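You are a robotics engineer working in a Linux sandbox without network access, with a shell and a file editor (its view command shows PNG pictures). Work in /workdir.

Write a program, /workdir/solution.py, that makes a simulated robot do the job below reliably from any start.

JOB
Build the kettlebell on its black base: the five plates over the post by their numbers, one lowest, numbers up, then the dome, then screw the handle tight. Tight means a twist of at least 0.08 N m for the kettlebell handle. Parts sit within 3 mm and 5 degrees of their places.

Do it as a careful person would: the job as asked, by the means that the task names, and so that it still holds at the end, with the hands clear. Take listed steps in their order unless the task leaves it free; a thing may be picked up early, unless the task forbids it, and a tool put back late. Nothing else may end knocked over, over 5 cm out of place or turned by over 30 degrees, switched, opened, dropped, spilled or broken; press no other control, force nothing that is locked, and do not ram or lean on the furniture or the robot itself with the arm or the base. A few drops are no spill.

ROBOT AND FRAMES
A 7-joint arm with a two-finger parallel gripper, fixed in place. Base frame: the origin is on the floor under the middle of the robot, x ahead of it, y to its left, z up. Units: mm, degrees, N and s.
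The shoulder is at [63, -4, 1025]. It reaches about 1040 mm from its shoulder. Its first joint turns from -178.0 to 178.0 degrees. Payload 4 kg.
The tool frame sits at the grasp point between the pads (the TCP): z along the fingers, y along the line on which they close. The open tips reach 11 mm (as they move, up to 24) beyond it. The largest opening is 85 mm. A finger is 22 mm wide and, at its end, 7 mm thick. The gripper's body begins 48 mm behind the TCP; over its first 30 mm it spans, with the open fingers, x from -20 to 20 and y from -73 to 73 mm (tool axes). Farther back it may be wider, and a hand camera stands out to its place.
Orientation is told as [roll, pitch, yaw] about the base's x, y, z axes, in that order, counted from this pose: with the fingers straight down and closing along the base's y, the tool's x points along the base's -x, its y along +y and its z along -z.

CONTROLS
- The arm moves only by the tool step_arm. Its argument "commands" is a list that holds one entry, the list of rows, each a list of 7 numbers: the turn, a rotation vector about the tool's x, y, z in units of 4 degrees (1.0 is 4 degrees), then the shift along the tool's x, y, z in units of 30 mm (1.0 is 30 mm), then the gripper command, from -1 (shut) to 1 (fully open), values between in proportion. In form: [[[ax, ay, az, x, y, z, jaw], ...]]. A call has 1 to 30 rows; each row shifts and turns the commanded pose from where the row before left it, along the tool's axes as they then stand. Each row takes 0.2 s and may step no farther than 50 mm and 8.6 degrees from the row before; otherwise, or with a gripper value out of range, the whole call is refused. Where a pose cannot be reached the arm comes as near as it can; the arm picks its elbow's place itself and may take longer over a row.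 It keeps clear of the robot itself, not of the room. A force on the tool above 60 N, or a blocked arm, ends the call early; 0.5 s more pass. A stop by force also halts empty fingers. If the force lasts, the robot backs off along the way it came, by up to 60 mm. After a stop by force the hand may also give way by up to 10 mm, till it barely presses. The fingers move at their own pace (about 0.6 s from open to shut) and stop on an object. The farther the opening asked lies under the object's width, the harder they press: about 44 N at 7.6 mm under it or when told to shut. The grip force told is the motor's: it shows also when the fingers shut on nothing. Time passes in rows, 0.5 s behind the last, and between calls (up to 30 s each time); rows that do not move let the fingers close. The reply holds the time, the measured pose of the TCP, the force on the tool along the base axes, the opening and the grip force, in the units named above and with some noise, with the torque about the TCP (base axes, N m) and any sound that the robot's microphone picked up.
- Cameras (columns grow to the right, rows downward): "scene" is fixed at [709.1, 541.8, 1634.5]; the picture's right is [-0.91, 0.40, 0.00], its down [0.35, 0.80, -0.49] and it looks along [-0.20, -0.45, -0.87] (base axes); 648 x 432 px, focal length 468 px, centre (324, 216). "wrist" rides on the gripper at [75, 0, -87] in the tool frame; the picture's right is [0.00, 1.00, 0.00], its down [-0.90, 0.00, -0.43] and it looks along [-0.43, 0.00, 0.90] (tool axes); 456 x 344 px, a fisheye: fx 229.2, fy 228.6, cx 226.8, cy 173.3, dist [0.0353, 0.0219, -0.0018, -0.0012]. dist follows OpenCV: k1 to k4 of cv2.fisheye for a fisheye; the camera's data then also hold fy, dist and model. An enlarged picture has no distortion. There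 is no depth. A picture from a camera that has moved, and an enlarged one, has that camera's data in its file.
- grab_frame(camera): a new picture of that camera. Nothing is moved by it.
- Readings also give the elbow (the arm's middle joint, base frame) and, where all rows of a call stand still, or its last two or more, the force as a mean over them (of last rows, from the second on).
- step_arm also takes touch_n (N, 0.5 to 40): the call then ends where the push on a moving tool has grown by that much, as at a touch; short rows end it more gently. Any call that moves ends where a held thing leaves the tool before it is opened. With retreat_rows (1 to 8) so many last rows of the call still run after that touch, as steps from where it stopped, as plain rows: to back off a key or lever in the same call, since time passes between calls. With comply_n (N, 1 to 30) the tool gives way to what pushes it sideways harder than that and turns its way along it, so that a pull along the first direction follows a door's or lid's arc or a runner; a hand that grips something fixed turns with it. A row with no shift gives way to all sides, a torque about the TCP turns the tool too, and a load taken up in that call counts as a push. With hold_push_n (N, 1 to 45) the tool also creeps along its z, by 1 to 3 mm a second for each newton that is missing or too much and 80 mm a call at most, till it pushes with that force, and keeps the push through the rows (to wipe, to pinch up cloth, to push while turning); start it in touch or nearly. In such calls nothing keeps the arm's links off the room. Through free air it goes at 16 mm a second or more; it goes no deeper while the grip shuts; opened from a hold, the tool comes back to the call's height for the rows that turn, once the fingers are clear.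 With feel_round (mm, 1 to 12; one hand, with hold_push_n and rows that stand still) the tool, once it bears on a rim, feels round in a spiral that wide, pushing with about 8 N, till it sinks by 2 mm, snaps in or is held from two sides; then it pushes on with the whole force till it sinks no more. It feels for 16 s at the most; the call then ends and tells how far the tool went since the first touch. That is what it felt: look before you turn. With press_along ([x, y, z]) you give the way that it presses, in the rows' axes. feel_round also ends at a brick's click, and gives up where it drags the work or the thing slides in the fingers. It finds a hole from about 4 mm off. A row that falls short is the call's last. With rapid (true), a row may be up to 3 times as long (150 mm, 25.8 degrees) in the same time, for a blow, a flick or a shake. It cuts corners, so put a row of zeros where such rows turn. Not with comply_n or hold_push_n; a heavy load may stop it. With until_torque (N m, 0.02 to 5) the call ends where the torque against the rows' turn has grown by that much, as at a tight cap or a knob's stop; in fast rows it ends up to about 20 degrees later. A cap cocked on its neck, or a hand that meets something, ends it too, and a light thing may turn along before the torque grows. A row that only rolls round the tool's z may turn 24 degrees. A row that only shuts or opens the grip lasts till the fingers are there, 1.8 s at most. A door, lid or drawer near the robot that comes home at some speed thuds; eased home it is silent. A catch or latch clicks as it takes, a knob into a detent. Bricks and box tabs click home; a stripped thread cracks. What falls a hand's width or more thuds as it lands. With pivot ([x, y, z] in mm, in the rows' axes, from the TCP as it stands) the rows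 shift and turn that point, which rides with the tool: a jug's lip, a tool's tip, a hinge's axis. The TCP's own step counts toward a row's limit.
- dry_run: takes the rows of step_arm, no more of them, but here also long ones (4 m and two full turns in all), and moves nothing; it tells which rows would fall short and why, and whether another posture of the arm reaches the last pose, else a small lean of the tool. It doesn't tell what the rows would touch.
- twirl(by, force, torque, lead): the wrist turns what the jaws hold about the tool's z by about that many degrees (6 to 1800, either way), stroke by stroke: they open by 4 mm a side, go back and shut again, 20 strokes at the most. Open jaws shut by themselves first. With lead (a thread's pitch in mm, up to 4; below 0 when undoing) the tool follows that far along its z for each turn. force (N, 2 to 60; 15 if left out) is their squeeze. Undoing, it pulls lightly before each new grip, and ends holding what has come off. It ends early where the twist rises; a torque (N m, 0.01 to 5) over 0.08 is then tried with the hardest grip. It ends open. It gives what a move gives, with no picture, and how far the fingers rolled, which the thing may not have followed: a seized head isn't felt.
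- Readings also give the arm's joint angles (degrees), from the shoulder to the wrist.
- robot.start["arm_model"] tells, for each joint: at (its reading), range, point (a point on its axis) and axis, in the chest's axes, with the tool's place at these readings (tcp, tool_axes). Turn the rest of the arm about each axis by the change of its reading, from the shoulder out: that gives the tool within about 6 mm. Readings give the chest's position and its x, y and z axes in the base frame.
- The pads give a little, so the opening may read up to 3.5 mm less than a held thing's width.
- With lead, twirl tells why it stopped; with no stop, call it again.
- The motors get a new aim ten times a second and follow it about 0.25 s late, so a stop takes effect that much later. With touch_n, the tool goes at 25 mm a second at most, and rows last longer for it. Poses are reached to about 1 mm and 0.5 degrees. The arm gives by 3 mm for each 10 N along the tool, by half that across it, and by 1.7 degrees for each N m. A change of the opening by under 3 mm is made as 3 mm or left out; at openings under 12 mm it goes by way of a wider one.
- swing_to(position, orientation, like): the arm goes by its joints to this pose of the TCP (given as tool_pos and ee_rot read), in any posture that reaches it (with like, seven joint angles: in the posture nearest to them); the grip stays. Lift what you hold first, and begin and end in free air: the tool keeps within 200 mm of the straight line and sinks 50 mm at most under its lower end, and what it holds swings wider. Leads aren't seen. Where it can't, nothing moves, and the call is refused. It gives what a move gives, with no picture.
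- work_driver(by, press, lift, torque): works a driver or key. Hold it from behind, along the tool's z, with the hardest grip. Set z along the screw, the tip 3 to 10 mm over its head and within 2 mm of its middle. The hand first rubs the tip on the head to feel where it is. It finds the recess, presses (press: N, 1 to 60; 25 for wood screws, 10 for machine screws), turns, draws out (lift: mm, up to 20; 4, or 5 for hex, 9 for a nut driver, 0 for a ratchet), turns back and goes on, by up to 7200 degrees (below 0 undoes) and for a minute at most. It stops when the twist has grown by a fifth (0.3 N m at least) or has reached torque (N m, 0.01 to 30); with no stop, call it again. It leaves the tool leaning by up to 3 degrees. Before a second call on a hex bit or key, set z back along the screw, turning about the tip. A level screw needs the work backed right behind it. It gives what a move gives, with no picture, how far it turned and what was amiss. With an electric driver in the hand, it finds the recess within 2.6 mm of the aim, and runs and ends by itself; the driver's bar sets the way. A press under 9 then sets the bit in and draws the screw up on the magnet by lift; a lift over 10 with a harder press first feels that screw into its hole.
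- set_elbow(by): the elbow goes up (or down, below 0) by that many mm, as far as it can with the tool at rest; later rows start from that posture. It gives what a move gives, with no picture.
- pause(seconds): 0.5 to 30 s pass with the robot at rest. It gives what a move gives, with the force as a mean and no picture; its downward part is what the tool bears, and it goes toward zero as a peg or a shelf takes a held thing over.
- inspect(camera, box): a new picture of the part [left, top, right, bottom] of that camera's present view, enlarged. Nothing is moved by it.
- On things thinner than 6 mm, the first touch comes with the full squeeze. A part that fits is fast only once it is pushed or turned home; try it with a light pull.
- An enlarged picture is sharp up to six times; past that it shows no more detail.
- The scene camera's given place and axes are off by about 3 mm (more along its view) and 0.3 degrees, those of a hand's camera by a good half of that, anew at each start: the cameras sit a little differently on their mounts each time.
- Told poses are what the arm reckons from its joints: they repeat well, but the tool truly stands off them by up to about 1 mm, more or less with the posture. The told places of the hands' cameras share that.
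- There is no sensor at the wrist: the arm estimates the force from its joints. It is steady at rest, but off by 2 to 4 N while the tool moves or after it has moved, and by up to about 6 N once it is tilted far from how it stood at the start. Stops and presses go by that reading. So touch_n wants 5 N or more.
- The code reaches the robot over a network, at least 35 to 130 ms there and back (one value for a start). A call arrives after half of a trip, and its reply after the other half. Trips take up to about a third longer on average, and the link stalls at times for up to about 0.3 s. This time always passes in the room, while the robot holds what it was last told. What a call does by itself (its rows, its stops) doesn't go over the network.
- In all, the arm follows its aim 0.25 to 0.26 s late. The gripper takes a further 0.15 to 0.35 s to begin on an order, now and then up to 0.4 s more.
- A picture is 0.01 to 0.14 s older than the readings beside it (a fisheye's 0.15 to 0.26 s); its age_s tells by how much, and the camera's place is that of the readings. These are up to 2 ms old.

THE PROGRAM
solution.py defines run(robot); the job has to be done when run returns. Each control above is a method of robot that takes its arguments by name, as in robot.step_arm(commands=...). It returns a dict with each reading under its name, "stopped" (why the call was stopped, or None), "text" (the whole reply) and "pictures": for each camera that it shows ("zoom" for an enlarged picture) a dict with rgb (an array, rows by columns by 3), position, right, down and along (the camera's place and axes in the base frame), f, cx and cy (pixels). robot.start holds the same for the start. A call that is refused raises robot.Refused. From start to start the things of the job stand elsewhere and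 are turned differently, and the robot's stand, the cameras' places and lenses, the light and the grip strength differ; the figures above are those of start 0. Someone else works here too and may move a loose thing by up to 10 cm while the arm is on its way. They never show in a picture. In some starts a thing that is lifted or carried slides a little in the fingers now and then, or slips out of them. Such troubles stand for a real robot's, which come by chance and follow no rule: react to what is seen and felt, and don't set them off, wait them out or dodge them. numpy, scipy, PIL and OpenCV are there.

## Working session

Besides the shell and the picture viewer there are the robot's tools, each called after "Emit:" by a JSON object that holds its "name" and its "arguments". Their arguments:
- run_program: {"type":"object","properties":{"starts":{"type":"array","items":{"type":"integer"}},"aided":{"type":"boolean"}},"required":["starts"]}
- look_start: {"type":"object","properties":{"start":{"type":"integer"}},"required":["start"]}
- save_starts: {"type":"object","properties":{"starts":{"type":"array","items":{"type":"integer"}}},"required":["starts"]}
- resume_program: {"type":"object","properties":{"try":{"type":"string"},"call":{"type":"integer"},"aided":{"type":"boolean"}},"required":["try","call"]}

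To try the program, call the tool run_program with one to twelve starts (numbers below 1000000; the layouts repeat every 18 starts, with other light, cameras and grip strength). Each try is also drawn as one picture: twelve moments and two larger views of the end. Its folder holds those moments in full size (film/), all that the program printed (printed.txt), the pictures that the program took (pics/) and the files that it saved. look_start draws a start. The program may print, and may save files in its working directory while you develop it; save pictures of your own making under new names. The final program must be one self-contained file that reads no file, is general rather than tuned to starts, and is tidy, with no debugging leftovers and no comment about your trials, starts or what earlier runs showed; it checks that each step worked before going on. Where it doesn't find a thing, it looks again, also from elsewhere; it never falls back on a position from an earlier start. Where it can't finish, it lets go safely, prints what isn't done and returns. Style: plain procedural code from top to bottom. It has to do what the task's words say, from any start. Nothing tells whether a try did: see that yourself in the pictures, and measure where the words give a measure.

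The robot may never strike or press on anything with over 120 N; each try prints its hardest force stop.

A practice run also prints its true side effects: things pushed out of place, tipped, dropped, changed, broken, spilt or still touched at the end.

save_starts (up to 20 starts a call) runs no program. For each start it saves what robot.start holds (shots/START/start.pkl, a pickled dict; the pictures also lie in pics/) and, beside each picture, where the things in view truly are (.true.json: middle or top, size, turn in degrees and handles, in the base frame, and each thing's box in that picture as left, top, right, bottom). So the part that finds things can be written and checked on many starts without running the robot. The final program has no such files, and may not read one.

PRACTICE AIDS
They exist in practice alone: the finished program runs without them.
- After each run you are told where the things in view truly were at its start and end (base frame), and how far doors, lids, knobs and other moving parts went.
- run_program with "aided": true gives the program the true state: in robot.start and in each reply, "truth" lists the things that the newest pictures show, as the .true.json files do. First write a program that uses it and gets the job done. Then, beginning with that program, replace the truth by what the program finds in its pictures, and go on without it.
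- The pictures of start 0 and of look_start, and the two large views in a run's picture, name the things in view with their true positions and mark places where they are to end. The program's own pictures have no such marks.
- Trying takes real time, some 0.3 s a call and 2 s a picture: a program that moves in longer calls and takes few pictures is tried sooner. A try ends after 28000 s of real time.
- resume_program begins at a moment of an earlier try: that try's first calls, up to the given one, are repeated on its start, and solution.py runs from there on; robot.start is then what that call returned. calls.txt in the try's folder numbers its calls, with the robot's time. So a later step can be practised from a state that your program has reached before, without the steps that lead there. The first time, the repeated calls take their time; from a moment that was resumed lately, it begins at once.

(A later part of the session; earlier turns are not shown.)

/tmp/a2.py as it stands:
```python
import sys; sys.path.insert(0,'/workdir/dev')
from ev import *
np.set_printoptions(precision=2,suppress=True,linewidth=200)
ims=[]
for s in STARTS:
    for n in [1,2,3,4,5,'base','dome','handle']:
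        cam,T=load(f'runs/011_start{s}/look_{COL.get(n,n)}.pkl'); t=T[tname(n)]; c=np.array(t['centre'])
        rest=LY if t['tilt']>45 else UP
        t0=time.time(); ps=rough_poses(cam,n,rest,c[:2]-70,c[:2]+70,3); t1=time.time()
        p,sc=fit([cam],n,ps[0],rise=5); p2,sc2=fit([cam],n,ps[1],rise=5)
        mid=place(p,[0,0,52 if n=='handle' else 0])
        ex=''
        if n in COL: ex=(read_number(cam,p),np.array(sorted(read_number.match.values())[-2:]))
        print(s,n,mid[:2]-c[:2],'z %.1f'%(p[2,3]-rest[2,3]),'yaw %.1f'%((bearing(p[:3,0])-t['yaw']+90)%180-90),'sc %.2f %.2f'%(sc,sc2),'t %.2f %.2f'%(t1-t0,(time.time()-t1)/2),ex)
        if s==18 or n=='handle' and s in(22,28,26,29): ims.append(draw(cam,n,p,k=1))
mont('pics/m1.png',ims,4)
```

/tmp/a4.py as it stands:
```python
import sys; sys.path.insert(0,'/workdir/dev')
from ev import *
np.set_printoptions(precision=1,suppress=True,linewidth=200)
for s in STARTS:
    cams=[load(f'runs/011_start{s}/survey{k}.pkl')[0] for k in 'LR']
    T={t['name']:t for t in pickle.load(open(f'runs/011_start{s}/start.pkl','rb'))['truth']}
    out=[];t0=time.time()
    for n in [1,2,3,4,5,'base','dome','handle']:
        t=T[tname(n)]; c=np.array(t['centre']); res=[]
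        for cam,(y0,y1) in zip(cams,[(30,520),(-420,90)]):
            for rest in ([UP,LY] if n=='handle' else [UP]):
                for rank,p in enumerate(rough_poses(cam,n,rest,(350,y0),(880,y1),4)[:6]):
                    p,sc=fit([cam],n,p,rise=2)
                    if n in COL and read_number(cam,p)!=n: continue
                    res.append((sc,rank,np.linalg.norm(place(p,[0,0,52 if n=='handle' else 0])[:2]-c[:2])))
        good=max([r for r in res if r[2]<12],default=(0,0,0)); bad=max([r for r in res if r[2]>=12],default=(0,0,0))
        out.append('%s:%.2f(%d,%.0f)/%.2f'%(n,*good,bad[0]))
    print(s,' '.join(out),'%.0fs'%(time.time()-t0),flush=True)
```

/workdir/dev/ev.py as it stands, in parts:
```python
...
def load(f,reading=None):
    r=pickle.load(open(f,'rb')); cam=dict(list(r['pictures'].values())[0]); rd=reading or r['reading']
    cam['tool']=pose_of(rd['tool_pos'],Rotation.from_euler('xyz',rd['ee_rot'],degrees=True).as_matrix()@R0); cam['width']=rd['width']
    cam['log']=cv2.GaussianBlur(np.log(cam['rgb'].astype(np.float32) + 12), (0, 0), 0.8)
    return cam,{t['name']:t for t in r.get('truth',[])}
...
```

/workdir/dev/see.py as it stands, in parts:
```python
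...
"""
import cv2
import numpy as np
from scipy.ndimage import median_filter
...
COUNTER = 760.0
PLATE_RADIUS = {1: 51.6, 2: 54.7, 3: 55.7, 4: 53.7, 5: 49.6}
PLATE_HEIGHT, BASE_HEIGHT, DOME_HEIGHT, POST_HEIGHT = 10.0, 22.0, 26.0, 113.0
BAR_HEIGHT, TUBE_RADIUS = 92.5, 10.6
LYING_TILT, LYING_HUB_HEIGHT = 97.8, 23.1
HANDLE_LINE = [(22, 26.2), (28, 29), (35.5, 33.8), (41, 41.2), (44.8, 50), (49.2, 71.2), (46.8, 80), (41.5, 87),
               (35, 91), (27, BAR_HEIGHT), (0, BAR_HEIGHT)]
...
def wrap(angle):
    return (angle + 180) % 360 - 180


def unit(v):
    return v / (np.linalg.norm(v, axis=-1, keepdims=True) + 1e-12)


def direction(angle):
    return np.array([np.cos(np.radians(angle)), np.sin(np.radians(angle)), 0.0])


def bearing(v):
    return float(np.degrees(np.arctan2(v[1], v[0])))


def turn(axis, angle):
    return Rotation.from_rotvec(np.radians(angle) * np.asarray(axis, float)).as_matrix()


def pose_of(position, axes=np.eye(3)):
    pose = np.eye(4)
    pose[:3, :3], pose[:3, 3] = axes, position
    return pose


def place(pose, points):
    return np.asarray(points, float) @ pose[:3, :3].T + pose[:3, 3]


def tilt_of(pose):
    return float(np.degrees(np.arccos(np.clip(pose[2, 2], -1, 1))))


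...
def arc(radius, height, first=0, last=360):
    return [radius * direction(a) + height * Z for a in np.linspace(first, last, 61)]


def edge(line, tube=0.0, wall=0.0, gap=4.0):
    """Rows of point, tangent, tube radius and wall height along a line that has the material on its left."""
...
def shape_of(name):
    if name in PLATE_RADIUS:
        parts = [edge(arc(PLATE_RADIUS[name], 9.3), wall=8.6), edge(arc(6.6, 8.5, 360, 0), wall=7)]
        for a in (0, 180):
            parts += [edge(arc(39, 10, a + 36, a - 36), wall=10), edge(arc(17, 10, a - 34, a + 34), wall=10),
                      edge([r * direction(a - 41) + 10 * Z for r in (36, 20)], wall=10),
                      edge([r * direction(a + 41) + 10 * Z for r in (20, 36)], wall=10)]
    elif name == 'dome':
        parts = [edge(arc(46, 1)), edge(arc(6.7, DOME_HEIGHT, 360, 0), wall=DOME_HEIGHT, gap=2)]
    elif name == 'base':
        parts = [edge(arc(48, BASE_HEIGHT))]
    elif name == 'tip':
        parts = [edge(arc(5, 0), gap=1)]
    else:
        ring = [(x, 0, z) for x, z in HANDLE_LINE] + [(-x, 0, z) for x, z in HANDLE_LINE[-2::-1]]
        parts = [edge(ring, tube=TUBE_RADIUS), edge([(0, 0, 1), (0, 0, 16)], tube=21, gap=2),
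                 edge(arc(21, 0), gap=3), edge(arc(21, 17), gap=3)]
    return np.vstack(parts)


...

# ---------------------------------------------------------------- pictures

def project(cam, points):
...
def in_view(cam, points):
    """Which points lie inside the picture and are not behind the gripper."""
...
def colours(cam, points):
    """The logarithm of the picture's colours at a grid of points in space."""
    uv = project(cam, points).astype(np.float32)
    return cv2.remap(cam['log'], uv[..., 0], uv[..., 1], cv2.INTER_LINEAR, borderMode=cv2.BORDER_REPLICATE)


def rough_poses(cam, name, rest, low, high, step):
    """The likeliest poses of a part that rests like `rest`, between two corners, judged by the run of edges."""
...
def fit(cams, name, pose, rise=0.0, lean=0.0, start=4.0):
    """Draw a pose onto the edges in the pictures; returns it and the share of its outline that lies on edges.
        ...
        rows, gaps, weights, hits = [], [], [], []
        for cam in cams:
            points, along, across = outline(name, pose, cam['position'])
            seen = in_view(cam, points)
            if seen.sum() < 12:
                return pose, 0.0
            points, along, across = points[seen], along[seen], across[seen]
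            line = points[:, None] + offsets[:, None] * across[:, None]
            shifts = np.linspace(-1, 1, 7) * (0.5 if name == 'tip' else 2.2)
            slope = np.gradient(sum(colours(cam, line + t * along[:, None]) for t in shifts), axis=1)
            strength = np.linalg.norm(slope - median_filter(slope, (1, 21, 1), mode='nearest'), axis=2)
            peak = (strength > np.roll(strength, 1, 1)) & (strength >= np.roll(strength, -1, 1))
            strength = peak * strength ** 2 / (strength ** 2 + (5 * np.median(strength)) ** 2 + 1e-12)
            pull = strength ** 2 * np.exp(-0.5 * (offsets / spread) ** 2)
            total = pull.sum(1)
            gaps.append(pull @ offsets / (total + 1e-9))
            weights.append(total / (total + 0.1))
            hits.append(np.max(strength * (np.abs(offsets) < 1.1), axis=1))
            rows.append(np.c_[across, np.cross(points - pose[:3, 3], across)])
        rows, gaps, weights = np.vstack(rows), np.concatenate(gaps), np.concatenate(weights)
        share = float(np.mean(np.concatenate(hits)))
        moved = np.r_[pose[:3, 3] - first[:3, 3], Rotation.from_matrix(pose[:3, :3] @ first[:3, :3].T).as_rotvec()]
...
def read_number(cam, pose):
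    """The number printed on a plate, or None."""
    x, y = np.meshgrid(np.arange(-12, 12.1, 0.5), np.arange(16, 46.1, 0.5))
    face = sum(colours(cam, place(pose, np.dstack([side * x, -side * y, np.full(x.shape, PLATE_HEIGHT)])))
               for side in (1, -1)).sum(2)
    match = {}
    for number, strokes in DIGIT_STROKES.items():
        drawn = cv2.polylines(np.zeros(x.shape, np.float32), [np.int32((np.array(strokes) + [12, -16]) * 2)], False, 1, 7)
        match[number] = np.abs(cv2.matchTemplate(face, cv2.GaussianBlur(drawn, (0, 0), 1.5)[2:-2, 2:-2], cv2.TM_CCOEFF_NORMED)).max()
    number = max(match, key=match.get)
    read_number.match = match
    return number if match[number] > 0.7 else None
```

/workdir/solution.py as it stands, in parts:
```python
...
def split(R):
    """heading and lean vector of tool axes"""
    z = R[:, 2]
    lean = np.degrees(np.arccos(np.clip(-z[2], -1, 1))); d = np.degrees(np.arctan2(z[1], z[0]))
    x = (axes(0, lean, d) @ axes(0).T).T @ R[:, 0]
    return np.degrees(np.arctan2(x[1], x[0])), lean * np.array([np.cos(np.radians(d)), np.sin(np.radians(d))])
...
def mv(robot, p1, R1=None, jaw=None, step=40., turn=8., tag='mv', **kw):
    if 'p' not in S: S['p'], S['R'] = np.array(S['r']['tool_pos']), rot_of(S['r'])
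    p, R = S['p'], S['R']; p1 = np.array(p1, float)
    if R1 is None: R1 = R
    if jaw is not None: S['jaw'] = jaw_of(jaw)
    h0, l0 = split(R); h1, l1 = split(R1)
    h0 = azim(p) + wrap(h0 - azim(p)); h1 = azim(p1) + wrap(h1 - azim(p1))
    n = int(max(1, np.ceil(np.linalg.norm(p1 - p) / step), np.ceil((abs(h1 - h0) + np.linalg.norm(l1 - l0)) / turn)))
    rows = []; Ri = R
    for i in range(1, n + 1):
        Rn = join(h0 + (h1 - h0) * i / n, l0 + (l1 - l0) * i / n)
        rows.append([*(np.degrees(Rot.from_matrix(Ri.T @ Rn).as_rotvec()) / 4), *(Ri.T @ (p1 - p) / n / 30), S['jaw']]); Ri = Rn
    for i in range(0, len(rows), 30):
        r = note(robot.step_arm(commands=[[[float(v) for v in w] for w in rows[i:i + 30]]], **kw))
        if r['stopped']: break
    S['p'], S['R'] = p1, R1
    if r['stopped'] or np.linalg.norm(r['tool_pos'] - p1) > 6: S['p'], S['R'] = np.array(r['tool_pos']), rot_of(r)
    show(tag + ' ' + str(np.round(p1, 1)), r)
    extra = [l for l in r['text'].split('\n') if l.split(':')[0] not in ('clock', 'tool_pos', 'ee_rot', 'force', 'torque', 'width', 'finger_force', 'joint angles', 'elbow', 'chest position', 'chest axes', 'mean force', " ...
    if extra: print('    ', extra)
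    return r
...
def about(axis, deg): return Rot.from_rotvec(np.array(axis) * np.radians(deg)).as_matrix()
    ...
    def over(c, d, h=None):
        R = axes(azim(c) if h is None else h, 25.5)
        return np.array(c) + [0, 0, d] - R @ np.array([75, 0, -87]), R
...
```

```bash
cd /workdir && python3 - <<'E'
s=open('dev/see.py').read()
s=s.replace("import cv2\n","from types import SimpleNamespace\n\nimport cv2\n")
s=s.replace("""            shifts = np.linspace(-1, 1, 7) * (0.5 if name == 'tip' else 2.2)
            slope = np.gradient(sum(colours(cam, line + t * along[:, None]) for t in shifts), axis=1)
            strength = np.linalg.norm(slope - median_filter(slope, (1, 21, 1), mode='nearest'), axis=2)
            peak = (strength > np.roll(strength, 1, 1)) & (strength >= np.roll(strength, -1, 1))
            strength = peak * strength ** 2 / (strength ** 2 + (5 * np.median(strength)) ** 2 + 1e-12)
""","""            strips = np.array([colours(cam, line + t * along[:, None]) for t in np.linspace(-2.2, 2.2, 7)])
            slope = np.gradient(strips.mean(0), 0.25, axis=1)
            strength = np.linalg.norm(slope - median_filter(slope, (1, 21, 1), mode='nearest'), axis=2)
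            peak = (strength > np.roll(strength, 1, 1)) & (strength >= np.roll(strength, -1, 1))
            slant = np.linalg.norm(strips[4:].mean(0) - strips[:3].mean(0), axis=2)
            strength = peak * strength ** 2 / (strength ** 2 + slant ** 2 + (5 * np.median(strength)) ** 2 + 1e-12)
""")
s=s.replace("""    elif name == 'tip':
        parts = [edge(arc(5, 0), gap=1)]
""","")
s=s.replace("    read_number.match = match\n","")
s+='''

def resting(name, height=COUNTER):
    """The ways in which a part may rest."""
    if name == 'handle':
        return [pose_of((height + LYING_HUB_HEIGHT) * Z, turn(X, LYING_TILT)), pose_of(height * Z)]
    return [pose_of(height * Z)]


def middle_of(name, pose):
    return place(pose, (50 if name == 'handle' else 5) * Z)


def looks_right(cam, name, pose):
    """Whether the surface inside a fitted outline is that of the part."""
    if name in PLATE_RADIUS:
        return read_number(cam, pose) == name
    middle = middle_of(name, pose)
    ring = np.array(arc(75, 0)) + [middle[0], middle[1], COUNTER]
    body = [(x, 0, z) for x, z in HANDLE_LINE] + [(-x, 0, z) for x, z in HANDLE_LINE] if name == 'handle' else \\
        arc(36, BASE_HEIGHT if name == 'base' else 6)
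    body = place(pose, body)
    body, ring = body[in_view(cam, body)], ring[in_view(cam, ring)]
    if len(body) < 4 or len(ring) < 4:
        return False
    body, ring = colours(cam, body[None])[0], colours(cam, ring[None])[0]
    contrast = body - np.percentile(ring, 70, axis=0)
    dark, coloured = np.mean(contrast.mean(1) < -0.55), np.mean(np.ptp(contrast, axis=1) > 0.4)
    return coloured < 0.25 and (dark < 0.4 if name == 'handle' else dark > 0.7)


def spot(cam, name, rests, low, high, tries=3):
    """The best fit of a part between two corners in one picture, and its share; (None, 0) if it isn't there."""
    best = None, 0.0
    step = 3 if np.max(np.subtract(high, low)) < 200 else 4
    for rest in rests:
        for pose in rough_poses(cam, name, rest, low, high, step)[:tries]:
            pose, share = fit([cam], name, pose, rise=1.5)
            if share > max(best[1], 0.5) and looks_right(cam, name, pose):
                best = pose, share
    return best


def find_tip(cam, middle, held=None):
    """The middle of the post's bright tip near a point at its height, or None.

    With held (name and pose of a part in the hand) it is sought through that part's hole.
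    """
    x, y = np.meshgrid(*[np.arange(-20, 20.1, 0.25)] * 2)
    points = middle + np.dstack([x, y, 0 * x])
    window = np.hypot(x, y) < 8.5
    if held:
        to_part = np.linalg.inv(held[1])
        eye, local = place(to_part, cam['position']), place(to_part, points)
        window = np.ones(x.shape, bool)
        for level in (0, DOME_HEIGHT) if held[0] == 'dome' else (1.5, 8.5):
            crossing = eye + (local - eye) * ((level - eye[2]) / (local[..., 2:] - eye[2]))
            window &= np.linalg.norm(crossing[..., :2], axis=2) < 6.3
    if window.sum() < 600:
        return None
    shine = np.exp(colours(cam, points).min(2))
    shine = (shine - shine[window].mean()) * window
    disc = (np.hypot(x, y) < 5.1)[60:-60, 60:-60].astype(np.float32)
    overlap = cv2.filter2D(window.astype(np.float32), -1, disc).clip(0, window.sum())
    match = cv2.filter2D(shine.astype(np.float32), -1, disc) / np.sqrt(
        (overlap * (1 - overlap / window.sum()) + 1) * np.sum(shine ** 2) + 1e-9)
    match[overlap < 150] = 0
    best = np.unravel_index(np.argmax(match), match.shape)
    note('tip', round(float(match[best]), 2))
    return points[best] if match[best] > 0.7 else None
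'''
open('dev/see.py','w').write(s)
E
cat > dev/act.py <<'E'


# ---------------------------------------------------------------- moving the hand
# A hand pose has the tool's axes, and its origin at GRIP_POINT between the fingertips. Its heading is the
# direction in which the camera stands out; its lean is a level vector, as long as the angle of the fingers.

GRIP_POINT = np.array([-4.0, 0.0, 23.0])
FINGERS_DOWN = np.diag([-1.0, 1.0, -1.0])
WRIST, REACH = np.array([4.0, 0.0, -332.5]), 728.0
LOOKING_LEAN = 28.0
TRAVEL = COUNTER + POST_HEIGHT + 27
HAND_BALLS = np.array([(4, 0, -113, 42), (-41, 0, -125, 22), (84, 0, -124, 28), (4, 52, -80, 24), (4, -52, -80, 24),
                       (4, 30, -35, 15), (4, -30, -35, 15), (4, 28, -9, 11), (4, -28, -9, 11),
                       (4, 0, -180, 46), (4, 0, -255, 46), (*WRIST, 52)])


class Mishap(Exception):
    """A step did not come out as planned."""


def hand_axes(heading, lean):
    return turn(np.cross(unit(lean), Z), np.linalg.norm(lean)) @ turn(Z, heading - 180) @ FINGERS_DOWN


def heading_and_lean(pose):
    lean = (180 - tilt_of(pose)) * unit(pose[:3, 2] * [1, 1, 0])
    return bearing(hand_axes(0, np.zeros(3)) @ hand_axes(0, lean).T @ pose[:3, 0]), lean


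def leaning_hand(position, heading, lean=LOOKING_LEAN):
    return pose_of(position, hand_axes(heading, lean * direction(heading)))


def at_height(pose, height):
    return pose_of([pose[0, 3], pose[1, 3], height], pose[:3, :3])


def shifted(pose, shift):
    return pose_of(pose[:3, 3] + shift, pose[:3, :3])


def azimuth(arm, point):
    return bearing(point - arm.shoulder)


def tool_pose(reading):
    axes = Rotation.from_euler('xyz', reading['ee_rot'], degrees=True).as_matrix() @ FINGERS_DOWN
    return pose_of(reading['tool_pos'], axes)


def hand_pose(arm):
    return tool_pose(arm.reading) @ pose_of(GRIP_POINT)


def within_reach(arm, pose):
    """The pose, with the fingers leaning outward as far as the arm's length demands."""
    axis = np.cross(direction(azimuth(arm, pose[:3, 3])), Z)
    for angle in range(0, 30):
        eased = pose_of(pose[:3, 3], turn(axis, angle) @ pose[:3, :3])
        if np.linalg.norm(place(eased, WRIST) - arm.shoulder) < REACH:
            return eased
    raise Mishap('a place is out of reach')


def clearance(arm, pose, but=None):
    """The gap between the hand at a pose and the parts that stand about."""
    balls, gap = place(pose, HAND_BALLS[:, :3]), np.inf
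    for name, part in arm.known.items():
        if name != but:
            shape = edge([(0, 0, 0), (0, 0, POST_HEIGHT)], tube=6) if name == 'base' else shape_of(name)
            distance = np.linalg.norm(balls[:, None] - place(part, shape[:, :3]), axis=2)
            gap = min(gap, np.min(distance - HAND_BALLS[:, 3:] - np.abs(shape[:, 6])))
    return gap


def send(arm, rows, **options):
    """Run rows of turn (degrees) and shift (mm) along the tool's axes; tells whether they were stopped."""
    jaw = arm.opening / 42.5 - 1
    rows = [[*(float(v) / 4 for v in row[:3]), *(float(v) / 30 for v in row[3:]), float(jaw)] for row in rows]
    stopped = None
    while rows and not stopped:
        arm.reading = arm.robot.step_arm(commands=[rows[:30]], **options)
        rows, stopped = rows[30:], arm.reading['stopped']
    if arm.held and arm.reading['width'] < arm.held.width - 8:
        arm.known.pop(arm.held.name, None)
        arm.held = None
        raise Mishap('the part slipped out of the fingers')
    if stopped and not options:
        raise Mishap(stopped)
    return bool(stopped)


def move(arm, goal, step=40.0, **options):
    """Move the hand's grip point straight to a pose, turning it the way that spares the last joint."""
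    here = hand_pose(arm)
    (head0, lean0), (head1, lean1) = heading_and_lean(here), heading_and_lean(goal)
    head0, head1 = (azimuth(arm, p[:3, 3]) + wrap(h - azimuth(arm, p[:3, 3])) for p, h in ((here, head0), (goal, head1)))
    shift = goal[:3, 3] - here[:3, 3]
    count = max(np.linalg.norm(shift) / step, (abs(head1 - head0) + np.linalg.norm(lean1 - lean0)) / 8)
    pace = np.ones(int(count) + 1) if options or count < 1 else np.r_[0.5, np.ones(int(count)), 0.5]
    rows = []
    for share in np.cumsum(pace) / pace.sum():
        there = pose_of(goal[:3, 3] - (1 - share) * shift,
                        hand_axes(head0 + share * (head1 - head0), lean0 + share * (lean1 - lean0)))
        change = pose_of(GRIP_POINT) @ np.linalg.inv(here) @ there @ pose_of(-GRIP_POINT)
        rows.append([*Rotation.from_matrix(change[:3, :3]).as_rotvec(degrees=True), *change[:3, 3]])
        here = there
    stopped = send(arm, rows if options else rows + [np.zeros(6)], **options)
    if not options and np.linalg.norm(hand_pose(arm)[:3, 3] - goal[:3, 3]) > 12:
        raise Mishap('the arm fell short of a pose')
    return stopped


def settle(arm, goal, step=40.0):
    """Move to a pose and take up what the arm's friction and sag leave over."""
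    for _ in range(4):
        move(arm, goal, step)
        error = np.linalg.inv(goal) @ hand_pose(arm)
        if np.linalg.norm(error[:3, 3]) < 0.6 and Rotation.from_matrix(error[:3, :3]).magnitude() < np.radians(0.6):
            break


def travel(arm, goal, step=40.0):
    """Rise clear of the post, then go over to a pose."""
    here = hand_pose(arm)
    if here[2, 3] < TRAVEL - 10 and np.linalg.norm(goal[:2, 3] - here[:2, 3]) > 25:
        move(arm, within_reach(arm, at_height(here, TRAVEL)), step)
    move(arm, within_reach(arm, goal), step)


def lower(arm, height, slack=3.0):
    """Go down gently till something is touched within slack of a height or below; returns the height reached."""
    start = hand_pose(arm)
    for push in (6, 9):
        if not move(arm, at_height(start, height - slack - 3), 2.5, touch_n=push):
            return -np.inf
        if hand_pose(arm)[2, 3] < height + slack:
            break
    return hand_pose(arm)[2, 3]


def set_opening(arm, opening):
    arm.opening = opening
    if opening:
        arm.held = None
    send(arm, [np.zeros(6)] * 2)


# ---------------------------------------------------------------- looking

def photograph(arm, points):
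    """An enlarged picture from the hand's camera that takes in these points."""
    tool = tool_pose(arm.reading)
    eye = tool @ arm.mount
    uv = project(dict(arm.lens, right=eye[:3, 0], down=eye[:3, 1], along=eye[:3, 2], position=eye[:3, 3]), points)
    size = np.array(arm.lens['rgb'].shape[1::-1])
    low = uv.min(0).clip(0, size - 60)
    box = [*low, *uv.max(0).clip(low + 60, size)]
    cam = dict(arm.robot.inspect(camera='wrist', box=[int(v) for v in box])['pictures']['zoom'])
    cam.update(position=cam['position'] + tool[:3, :3] @ arm.offset, tool=tool, width=arm.reading['width'],
               log=cv2.GaussianBlur(np.log(cam['rgb'].astype(np.float32) + 12), (0, 0), 0.8))
    return cam


def around(point, radius):
    return point + np.array(arc(radius, 0))


def survey(arm, wanted, height=COUNTER, others=()):
    """Look over the whole counter, from one viewpoint after another, till the wanted parts are found."""
    wanted = list(wanted)
    for x, y in ((400, 50), (330, -170), (330, 260)):
        travel(arm, at_height(hand_pose(arm), max(hand_pose(arm)[2, 3], TRAVEL + 60)))
        move(arm, leaning_hand([x, y, COUNTER + 350], 0, 33))
        found = {}
        for low, high in (((340, 20), (860, 500)), ((340, -400), (860, 80))):
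            cam = photograph(arm, [(u, v, COUNTER) for u in (low[0] - 30, 600, high[0] + 60)
                                   for v in (low[1] - 60, high[1] + 60)])
            for name in (*wanted, *others):
                pose, share = spot(cam, name, resting(name, height), low, high, tries=5)
                if share > found.get(name, (None, 0))[1]:
                    found[name] = pose, share
        note('survey', {n: (np.round(middle_of(n, p)).tolist(), round(s, 2)) for n, (p, s) in found.items()})
        arm.known.update({name: pose for name, (pose, _) in found.items()})
        wanted, others = [name for name in wanted if name not in found], ()
        if not wanted:
            return
    raise Mishap(f'cannot find {wanted}')


def look_at(arm, name, height=COUNTER):
    """From where the hand is, find a part near its last known place; returns its pose and the picture."""
    last = arm.known[name]
    rests = [rest for rest in resting(name, height) if abs(tilt_of(rest) - tilt_of(last)) < 45]
    for reach in (25, 120):
        cam = photograph(arm, around(middle_of(name, last), 62 + reach))
        pose, share = spot(cam, name, rests, last[:2, 3] - reach, last[:2, 3] + reach)
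        note('look', name, reach, round(share, 2), None if pose is None else np.round(middle_of(name, pose), 1))
        if pose is not None:
            arm.known[name] = pose
            return pose, cam
    del arm.known[name]
    raise Mishap(f'{name} is no longer where it was')


def calibrate(arm, name):
    """Find how far the camera sits off its told place, by viewing one plate from three headings."""
    if name not in arm.known:
        survey(arm, [name])
    rows, seen = [], []
    for swing in (-75, 75, 0):
        middle = arm.known[name][:3, 3]
        travel(arm, leaning_hand([middle[0], middle[1], TRAVEL], azimuth(arm, middle) + swing))
        pose, cam = look_at(arm, name)
        seen.append(fit([cam], name, pose, rise=10, start=1.5)[0][:3, 3] - COUNTER * Z)
        rows.append(np.c_[X, Y, -cam['tool'][:3, :3]])
    rows, seen = np.vstack(rows), np.concatenate(seen)
    solution = np.linalg.lstsq(rows, seen, rcond=None)[0]
    note('calibrate', np.round(solution, 1), np.round(rows @ solution - seen, 1))
    if np.abs(rows @ solution - seen).max() > 2:
        raise Mishap('the views of the plate disagree')
    arm.offset = arm.offset + solution[2:]
    arm.known[name][:3, 3] = [*solution[:2], COUNTER]


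def seat_height(count):
    """The height of the stack's top with so many parts on the base."""
    return COUNTER + BASE_HEIGHT + PLATE_HEIGHT * min(count, 5) + DOME_HEIGHT * (count > 5)


def top_of_stack(arm):
    """The name of the stack's top part and the height on which it rests."""
    return (arm.stacked[-1], seat_height(len(arm.stacked) - 1)) if arm.stacked else ('base', COUNTER)


def move_stack_to(arm, point):
    for name, height in zip(['base', *arm.stacked], [COUNTER, *map(seat_height, range(6))]):
        arm.known[name] = pose_of([point[0], point[1], height], arm.known.get(name, np.eye(4))[:3, :3])


def find_stack(arm):
    name, height = top_of_stack(arm)
    survey(arm, [name], height)
    move_stack_to(arm, arm.known[name][:3, 3])


def check_stack(arm):
    """With an empty hand over the post: see that the top part sits round the post, and note where that is."""
    name, height = top_of_stack(arm)
    post = arm.known['base'][:3, 3]
    travel(arm, leaning_hand([post[0], post[1], TRAVEL + 10], azimuth(arm, post)))
    pose, cam = look_at(arm, name, height)
    if np.linalg.norm(pose[:2, 3] - post[:2]) > 8:
        post = pose[:3, 3]
        move_stack_to(arm, post)
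        travel(arm, leaning_hand([post[0], post[1], TRAVEL + 10], azimuth(arm, post)))
        pose, cam = look_at(arm, name, height)
    pose, _ = fit([cam], name, pose, rise=10, start=1.5)
    tip = find_tip(cam, np.array([*pose[:2, 3], COUNTER + POST_HEIGHT]))
    note('stack', name, np.round(pose[:3, 3], 1), height, tip if tip is None else np.round(tip, 1))
    if tip is None or np.linalg.norm(tip[:2] - pose[:2, 3]) > 2.5 or abs(pose[2, 3] - height) > 4:
        raise Mishap(f'{name} does not sit round the post')
    move_stack_to(arm, tip)


# ---------------------------------------------------------------- picking up

GRIPS = {'plate': (44, 34.0), 'dome': (52, 40.0), 'handle': (36, 20.5)}
UPENDING_ROLL, BAR_DEPTH = 15.0, 17.0


def grip_sizes(name):
    """The opening with which the fingers go round a part, and the one that they read when they hold it."""
    return GRIPS.get(name, GRIPS['plate'])


def plan_grip(arm, name, pose, style):
    """The hand's pose that grips a part: leaning outward with the camera on top, as far as the part allows."""
    outward, along = azimuth(arm, pose[:3, 3]), bearing(pose[:3, 0])
    if name == 'dome':
        grips = [leaning_hand(place(pose, 15 * Z), outward + swing) for swing in range(-60, 61, 20)]
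    elif name != 'handle':
        grips = [leaning_hand(place(pose, 3.3 * Z), along + swing) for swing in (90, -90)]
    else:
        bar, grips = place(pose, BAR_HEIGHT * Z), []
        for heading in (along, along + 180):
            off = np.radians(outward - heading)
            lean = LOOKING_LEAN * np.cos(off) * direction(heading)
            if tilt_of(pose) < 45:
                grips.append(pose_of(bar - BAR_DEPTH * Z, hand_axes(heading, lean * (style == 'shift'))))
            elif style == 'shift':
                grips.append(pose_of(bar - 5 * Z, hand_axes(heading, lean + 12 * np.sin(off) * direction(heading + 90))))
            else:
                grips.append(pose_of(bar - 4 * Z, hand_axes(heading, -UPENDING_ROLL * unit(pose[:3, 2] * [1, 1, 0]))))

    def cost(grip):
        swing = abs(wrap(heading_and_lean(grip)[0] - outward))
        return swing + 20 * max(0, 8 - clearance(arm, grip, name)) + 1000 * (swing > 150)
    return min(grips, key=cost)


def pick_up(arm, name, style=None):
    """Look at a part from above and again from close by, then grip it and lift it off the counter."""
    opening, width = grip_sizes(name)
    upright = name == 'handle' and tilt_of(arm.known[name]) < 45
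    arm.opening = opening
    cams = []
    for _ in range(3):
        grip = plan_grip(arm, name, arm.known[name], style)
        aside = np.zeros(3)
        if upright:
            aside = 110 * grip[:3, 1] * np.sign(grip[:3, 1] @ (arm.shoulder - grip[:3, 3]))
        travel(arm, shifted(at_height(grip, TRAVEL + 10 * upright), aside))
        pose, cam = look_at(arm, name)
        if np.linalg.norm(plan_grip(arm, name, pose, style)[:2, 3] - grip[:2, 3]) < 20:
            break
    else:
        raise Mishap(f'{name} does not keep still')
    grip = plan_grip(arm, name, pose, style)
    above = 45 if upright else 32
    move(arm, within_reach(arm, shifted(grip, above * Z)))
    close = photograph(arm, around(middle_of(name, pose), 75))
    pose, share = fit([cam, close] if name == 'handle' else [close], name, pose, rise=1.5, start=3)
    note('close', name, round(share, 2), np.round(middle_of(name, pose), 1))
    if share < 0.5:
        raise Mishap(f'{name} is not under the fingers')
    arm.known[name] = pose
    grip = plan_grip(arm, name, pose, style)
    settle(arm, shifted(grip, (above - 12) * Z))
    if upright:
        if move(arm, grip, 3, touch_n=8):
            raise Mishap('the fingers met the handle')
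    else:
        reached = lower(arm, grip[2, 3])
        note('touch', name, round(reached - grip[2, 3], 1))
        if abs(reached - grip[2, 3]) > 3.5:
            raise Mishap(f'the fingers did not get down beside {name}')
        move(arm, at_height(grip, reached + {'dome': 4, 'handle': 1.5}.get(name, 2.5)))
    set_opening(arm, 0)
    note('grip', name, arm.reading['width'], np.round(hand_pose(arm)[:3, 3] - grip[:3, 3], 1))
    if abs(arm.reading['width'] - width) > 3:
        raise Mishap(f'the grip on {name} failed')
    inside = np.linalg.inv(hand_pose(arm)) @ pose
    inside[1, 3] -= place(inside, BAR_HEIGHT * Z * (name == 'handle'))[1]
    arm.held = SimpleNamespace(name=name, width=arm.reading['width'], inside=inside, home=pose)
    del arm.known[name]
    if name == 'dome' and 'handle' in arm.known:
        tube = place(arm.known['handle'], shape_of('handle')[:, :3])
        away = min(((pose[:3, 3] - point) * [1, 1, 0] for point in tube), key=np.linalg.norm)
        if np.linalg.norm(away) < 60:
            move(arm, shifted(hand_pose(arm), (62 - np.linalg.norm(away)) * unit(away) + 2 * Z), 4)
    move(arm, within_reach(arm, shifted(hand_pose(arm), 25 * Z)), 12)


def held_pose(arm):
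    return hand_pose(arm) @ arm.held.inside


def hand_for(arm, position, heading):
    """The hand's pose that holds the part level with its origin at a position."""
    level = leaning_hand(position, heading) if arm.held.name != 'handle' else leaning_hand(position, heading, 0)
    up = (level @ arm.held.inside)[:3, 2]
    axes = turn(unit(np.cross(up, Z)), np.degrees(np.arccos(min(up[2], 1)))) @ level[:3, :3]
    return pose_of(position - axes @ arm.held.inside[:3, 3], axes)


def see_held(arm):
    """Measure how the held part sits in the hand; returns the picture."""
    name, pose = arm.held.name, held_pose(arm)
    cam = photograph(arm, around(middle_of(name, pose), 62))
    pose, share = max((fit([cam], name, pose, rise=4, lean=4, start=start) for start in (2, 5)), key=lambda f: f[1])
    inside = np.linalg.inv(cam['tool'] @ pose_of(GRIP_POINT)) @ pose
    note('held', name, round(share, 2), np.round(inside[:3, 3] - arm.held.inside[:3, 3], 1),
         np.round(Rotation.from_matrix(inside[:3, :3] @ arm.held.inside[:3, :3].T).as_rotvec(degrees=True), 1))
    if share < 0.45:
        raise Mishap(f'cannot see how {name} sits in the hand')
    arm.held.inside = inside
    return cam


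# ---------------------------------------------------------------- plates and dome

def aim_at_post(arm):
    """Bring the held part's hole just over the post, by sighting the post through it."""
    top = COUNTER + POST_HEIGHT
    post = np.array([*arm.known['base'][:2, 3], top])
    heading = azimuth(arm, post)
    travel(arm, hand_for(arm, post + 22 * Z, heading), 30)
    blind = 0
    for _ in range(7):
        settle(arm, hand_for(arm, post + 8 * Z, heading))
        cam = see_held(arm)
        tip = find_tip(cam, post, (arm.held.name, held_pose(arm)))
        if tip is None:
            blind += 1
            if blind > 1:
                return False
            continue
        post = tip
        move_stack_to(arm, post)
        error = np.linalg.norm(held_pose(arm)[:2, 3] - post[:2])
        note('aim', np.round(post, 1), np.round(held_pose(arm)[:3, 3] - post, 1), round(tilt_of(held_pose(arm)), 1))
        if error < 1.5 and tilt_of(held_pose(arm)) < 2:
            settle(arm, hand_for(arm, post + 5 * Z, heading))
            return True
    return False


def stack_part(arm, name):
    if name not in arm.stacked:
        if not arm.held:
            if name not in arm.known:
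                survey(arm, [name])
            pick_up(arm, name)
        if not aim_at_post(arm):
            find_stack(arm)
            raise Mishap('the post was not under the hole')
        seat, top = seat_height(len(arm.stacked)), COUNTER + POST_HEIGHT
        for _ in range(4):
            drop = held_pose(arm)[2, 3] - seat
            lower(arm, hand_pose(arm)[2, 3] - drop)
            gap = held_pose(arm)[2, 3] - seat
            note('down', name, round(gap, 1), arm.reading['force'])
            if gap < 3:
                break
            if gap + seat > top - 3:
                send(arm, [np.zeros(6)] * 3, hold_push_n=10, feel_round=4, press_along=list(-hand_pose(arm)[2, :3]))
            else:
                send(arm, [np.zeros(6)] * 5, hold_push_n=10, comply_n=4, press_along=list(-hand_pose(arm)[2, :3]))
        if abs(gap) > 4:
            raise Mishap(f'{name} did not go down the post')
        pose = held_pose(arm)
        move(arm, shifted(hand_pose(arm), Z))
        set_opening(arm, grip_sizes(name)[0])
        arm.stacked.append(name)
        arm.known[name] = pose
    check_stack(arm)


# ---------------------------------------------------------------- the handle

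def set_down(arm, goal):
    """Stand the held part at a pose on the counter and open the fingers."""
    name, hand = arm.held.name, goal @ np.linalg.inv(arm.held.inside)
    settle(arm, shifted(hand, 14 * Z), 20)
    reached = lower(arm, hand[2, 3], 5)
    note('set down', name, round(reached - hand[2, 3], 1))
    if abs(reached - hand[2, 3]) > 8:
        raise Mishap(f'{name} did not come to rest on the counter')
    move(arm, shifted(hand_pose(arm), 0.7 * Z))
    set_opening(arm, grip_sizes(name)[0] + 10)
    arm.known[name] = goal


def free_place(arm):
    """Of the places that the plates have left, a near one that is well clear of the stack."""
    post = arm.known['base'][:3, 3]
    return max(arm.vacant, key=lambda p: min(np.linalg.norm((p - post)[:2]), 300) - 0.3 * abs(p[1] + 100)
               - max(0, np.linalg.norm((p - arm.shoulder)[:2]) - 520))


def shift_handle(arm, spot_):
    """Carry the handle as it lies or stands to a free place, with its bar pointing outward."""
    pick_up(arm, 'handle', 'shift')
    pose, hand = arm.held.home, hand_pose(arm)
    axes = turn(Z, azimuth(arm, spot_) - heading_and_lean(hand)[0]) @ pose[:3, :3]
    goal = pose_of([*(spot_ - axes @ (50 * Z))[:2], pose[2, 3]], axes)
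    height = hand[2, 3] + 25
    move(arm, within_reach(arm, at_height(hand, height)), 20)
    move(arm, at_height(goal @ np.linalg.inv(arm.held.inside), height), 25)
    set_down(arm, goal)


def upend_handle(arm, spot_):
    """Take the lying handle by its bar, roll it about the bar and stand it on its hub."""
    pick_up(arm, 'handle', 'upend')
    pose, outward = arm.held.home, azimuth(arm, spot_)
    heading = heading_and_lean(hand_pose(arm))[0]
    side = np.sign(np.cross(direction(heading), -pose[:3, 2])[2])
    goals = [pose_of([*spot_[:2], COUNTER], turn(Z, bearing(pose[:3, 0]) + outward + side * swing - heading))
             for swing in (35, 20, 50)]
    hands = [goal @ np.linalg.inv(arm.held.inside) for goal in goals]
    best = int(np.argmax([min(clearance(arm, hand), 40) for hand in hands]))
    note('upend', side, [round(clearance(arm, hand)) for hand in hands])
    move(arm, at_height(hand_pose(arm), COUNTER + BAR_HEIGHT + 25), 20)
    move(arm, shifted(hands[best], 28 * Z), 20)
    see_held(arm)
    set_down(arm, goals[best])
    hand = hand_pose(arm)
    move(arm, shifted(hand, -45 * unit(hand[:3, 2] * [1, 1, 0])), 15)
    move(arm, at_height(hand_pose(arm), TRAVEL + 30))


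def stand_handle_ready(arm):
    """Get the handle to stand on its hub in a free place, where it can be taken from straight above."""
    if 'handle' not in arm.known:
        survey(arm, ['handle'])
    spot_ = free_place(arm)
    if np.linalg.norm((middle_of('handle', arm.known['handle']) - spot_)[:2]) > 50:
        shift_handle(arm, spot_)
    if tilt_of(arm.known['handle']) > 45:
        upend_handle(arm, spot_)


def start_thread(arm):
    stand_handle_ready(arm)
    check_stack(arm)
    pick_up(arm, 'handle', 'screw')
    top = COUNTER + POST_HEIGHT
    post = np.array([*arm.known['base'][:2, 3], top])
    outward = azimuth(arm, post)
    hand = hand_pose(arm)
    move(arm, at_height(hand, top + BAR_HEIGHT), 25)
    move(arm, within_reach(arm, hand_for(arm, post + 18 * Z, outward)), 25)
    settle(arm, hand_for(arm, post + 8 * Z, outward))
    see_held(arm)
    settle(arm, hand_for(arm, post + 6 * Z, outward))
    lower(arm, hand_pose(arm)[2, 3] - 13)
    note('on post', np.round(held_pose(arm)[:3, 3] - post, 1), arm.reading['force'])


def set_up(robot):
    start = robot.start
    lens = start['pictures']['wrist']
    eye = pose_of(lens['position'], np.c_[lens['right'], lens['down'], lens['along']])
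    shoulder = np.array(start['chest position']) + [start['arm_model']['point'][0][0], 0, 0]
    return SimpleNamespace(robot=robot, reading=start, lens=lens, mount=np.linalg.inv(tool_pose(start)) @ eye,
                           offset=np.zeros(3), shoulder=shoulder, opening=85, held=None, known={}, stacked=[], vacant=[])


def unfold(arm):
    goal = leaning_hand([400, 50, COUNTER + 350], 0, 33) @ pose_of(-GRIP_POINT)
    angles = Rotation.from_matrix(goal[:3, :3] @ FINGERS_DOWN).as_euler('xyz', degrees=True)
    arm.reading = arm.robot.swing_to(position=goal[:3, 3].tolist(), orientation=angles.tolist(),
                                     like=[azimuth(arm, goal[:3, 3]), 0, 0, 100, 0, 50, 0])


def run(robot):
    arm = set_up(robot)
    unfold(arm)
    survey(arm, [1, 2, 3, 4, 5, 'base', 'dome'], others=['handle'])
    arm.vacant = [arm.known[number][:3, 3].copy() for number in PLATE_RADIUS]
    calibrate(arm, 1)
    check_stack(arm)
    for name in (1, 2, 3, 4, 5, 'dome'):
        stack_part(arm, name)
    start_thread(arm)
E
cat > dev/log.py <<'E'


import pickle as _pk
_L = SimpleNamespace(n=0, arm=None, T={})
def note(*a):
    print('%5.1f #%d' % (_L.arm.reading['clock'], _L.n), *a)
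_set_up, _photo, _send = set_up, photograph, send
class _Spy:
    def __init__(s, r): s.r = r; s.start = r.start; s.Refused = r.Refused
    def __getattr__(s, k):
        def f(**kw):
            r = getattr(s.r, k)(**kw)
            if r.get('truth'): _L.T = {t['name']: t for t in r['truth']}
            if 'tool_pos' in r:
                with open('moves.txt', 'a') as o:
                    print(r['clock'], k, len(kw.get('commands', [[]])[0]), {a: b for a, b in kw.items() if a != 'commands'}, r['tool_pos'], r['ee_rot'], 'F', r['force'], 'T', r['torque'], 'w', r['width'], r['finger_force'], r['joint angles'], r['stopped'],
                          [l for l in r['text'].split('\n') if l.split(':')[0] not in ('clock', 'tool_pos', 'ee_rot', 'force', 'torque', 'width', 'finger_force', 'joint angles', 'elbow', 'chest position', 'chest axes', 'mean force', "joints allow a turn about the tool's z of") and not l.startswith('stopped')], file=o)
            return r
        return f
def set_up(robot):
    _L.arm = _set_up(_Spy(robot)); return _L.arm
def photograph(arm, points):
    import sys
    cam = _photo(arm, points); _L.n += 1
    _pk.dump(dict(cam={k: v for k, v in cam.items() if k != 'log'}, truth=_L.T, known={k: v.copy() for k, v in arm.known.items()}, held=arm.held and dict(vars(arm.held)), stacked=list(arm.stacked), who=sys._getframe(1).f_code.co_name, clock=arm.reading['clock']), open('c%03d.pkl' % _L.n, 'wb'))
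    return cam
E
cat dev/see.py dev/act.py dev/log.py > solution.py; python3 -c "import solution"; echo "def note(*a): pass" >> dev/ev.py; python3 /tmp/a2.py > /tmp/o.txt; grep handle /tmp/o.txt; grep "^26" /tmp/o.txt; python3 /tmp/a4.py
```

```text
18 1:0.72(0,4)/0.00 2:0.45(0,3)/0.00 3:0.45(0,3)/0.00 4:0.76(1,3)/0.00 5:0.72(0,2)/0.00 base:0.86(1,3)/0.65 dome:0.85(0,3)/0.35 handle:0.49(0,1)/0.39 16s
19 1:0.65(0,4)/0.00 2:0.45(1,3)/0.00 3:0.43(0,1)/0.00 4:0.70(0,2)/0.00 5:0.57(2,3)/0.00 base:0.82(1,3)/0.80 dome:0.69(0,3)/0.27 handle:0.51(0,2)/0.44 16s
20 1:0.59(0,2)/0.00 2:0.47(0,4)/0.00 3:0.38(0,3)/0.00 4:0.69(1,3)/0.00 5:0.51(0,3)/0.00 base:0.71(1,1)/0.63 dome:0.85(0,5)/0.26 handle:0.50(0,3)/0.34 16s
22 1:0.64(0,3)/0.00 2:0.44(0,3)/0.00 3:0.44(0,1)/0.00 4:0.58(1,3)/0.00 5:0.59(0,2)/0.00 base:0.71(1,2)/0.71 dome:0.80(0,3)/0.30 handle:0.43(0,4)/0.39 18s
23 1:0.59(0,1)/0.00 2:0.57(0,0)/0.00 3:0.45(0,2)/0.00 4:0.75(2,1)/0.00 5:0.67(0,2)/0.00 base:0.78(1,4)/0.66 dome:0.83(0,2)/0.39 handle:0.59(0,2)/0.38 19s
26 1:0.55(0,2)/0.00 2:0.47(0,1)/0.00 3:0.39(0,2)/0.00 4:0.71(1,1)/0.00 5:0.00(0,0)/0.00 base:0.77(0,2)/0.76 dome:0.78(0,1)/0.34 handle:0.46(0,2)/0.39 20s
27 1:0.71(1,5)/0.00 2:0.52(0,5)/0.00 3:0.40(0,4)/0.00 4:0.76(1,5)/0.00 5:0.65(0,5)/0.00 base:0.83(0,6)/0.80 dome:0.84(0,5)/0.38 handle:0.59(0,3)/0.43 19s
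28 1:0.63(1,4)/0.00 2:0.54(0,3)/0.00 3:0.47(0,3)/0.00 4:0.72(2,4)/0.00 5:0.68(0,5)/0.00 base:0.86(1,4)/0.78 dome:0.82(0,5)/0.36 handle:0.00(0,0)/0.47 18s
29 1:0.57(0,3)/0.00 2:0.48(0,3)/0.00 3:0.46(0,4)/0.00 4:0.72(1,2)/0.00 5:0.63(0,2)/0.00 base:0.80(1,2)/0.73 dome:0.80(0,4)/0.36 handle:0.55(0,5)/0.44 17s
31 1:0.63(0,3)/0.00 2:0.47(0,2)/0.00 3:0.47(0,2)/0.00 4:0.68(1,2)/0.00 5:0.57(0,2)/0.00 base:0.85(1,4)/0.69 dome:0.84(0,1)/0.28 handle:0.54(0,2)/0.39 19s
32 1:0.63(0,1)/0.00 2:0.52(0,2)/0.00 3:0.51(0,3)/0.00 4:0.72(1,1)/0.00 5:0.59(0,1)/0.00 base:0.76(1,0)/0.79 dome:0.83(0,1)/0.30 handle:0.58(0,4)/0.36 18s
35 1:0.61(0,0)/0.00 2:0.53(0,2)/0.00 3:0.41(0,2)/0.00 4:0.70(3,2)/0.00 5:0.59(0,1)/0.00 base:0.75(1,3)/0.59 dome:0.83(0,2)/0.32 handle:0.54(0,1)/0.32 17sTraceback (most recent call last):
  File "/tmp/a2.py", line 13, in <module>
    if n in COL: ex=(read_number(cam,p),np.array(sorted(read_number.match.values())[-2:]))
                                                        ^^^^^^^^^^^^^^^^^
AttributeError: 'function' object has no attribute 'match'
```

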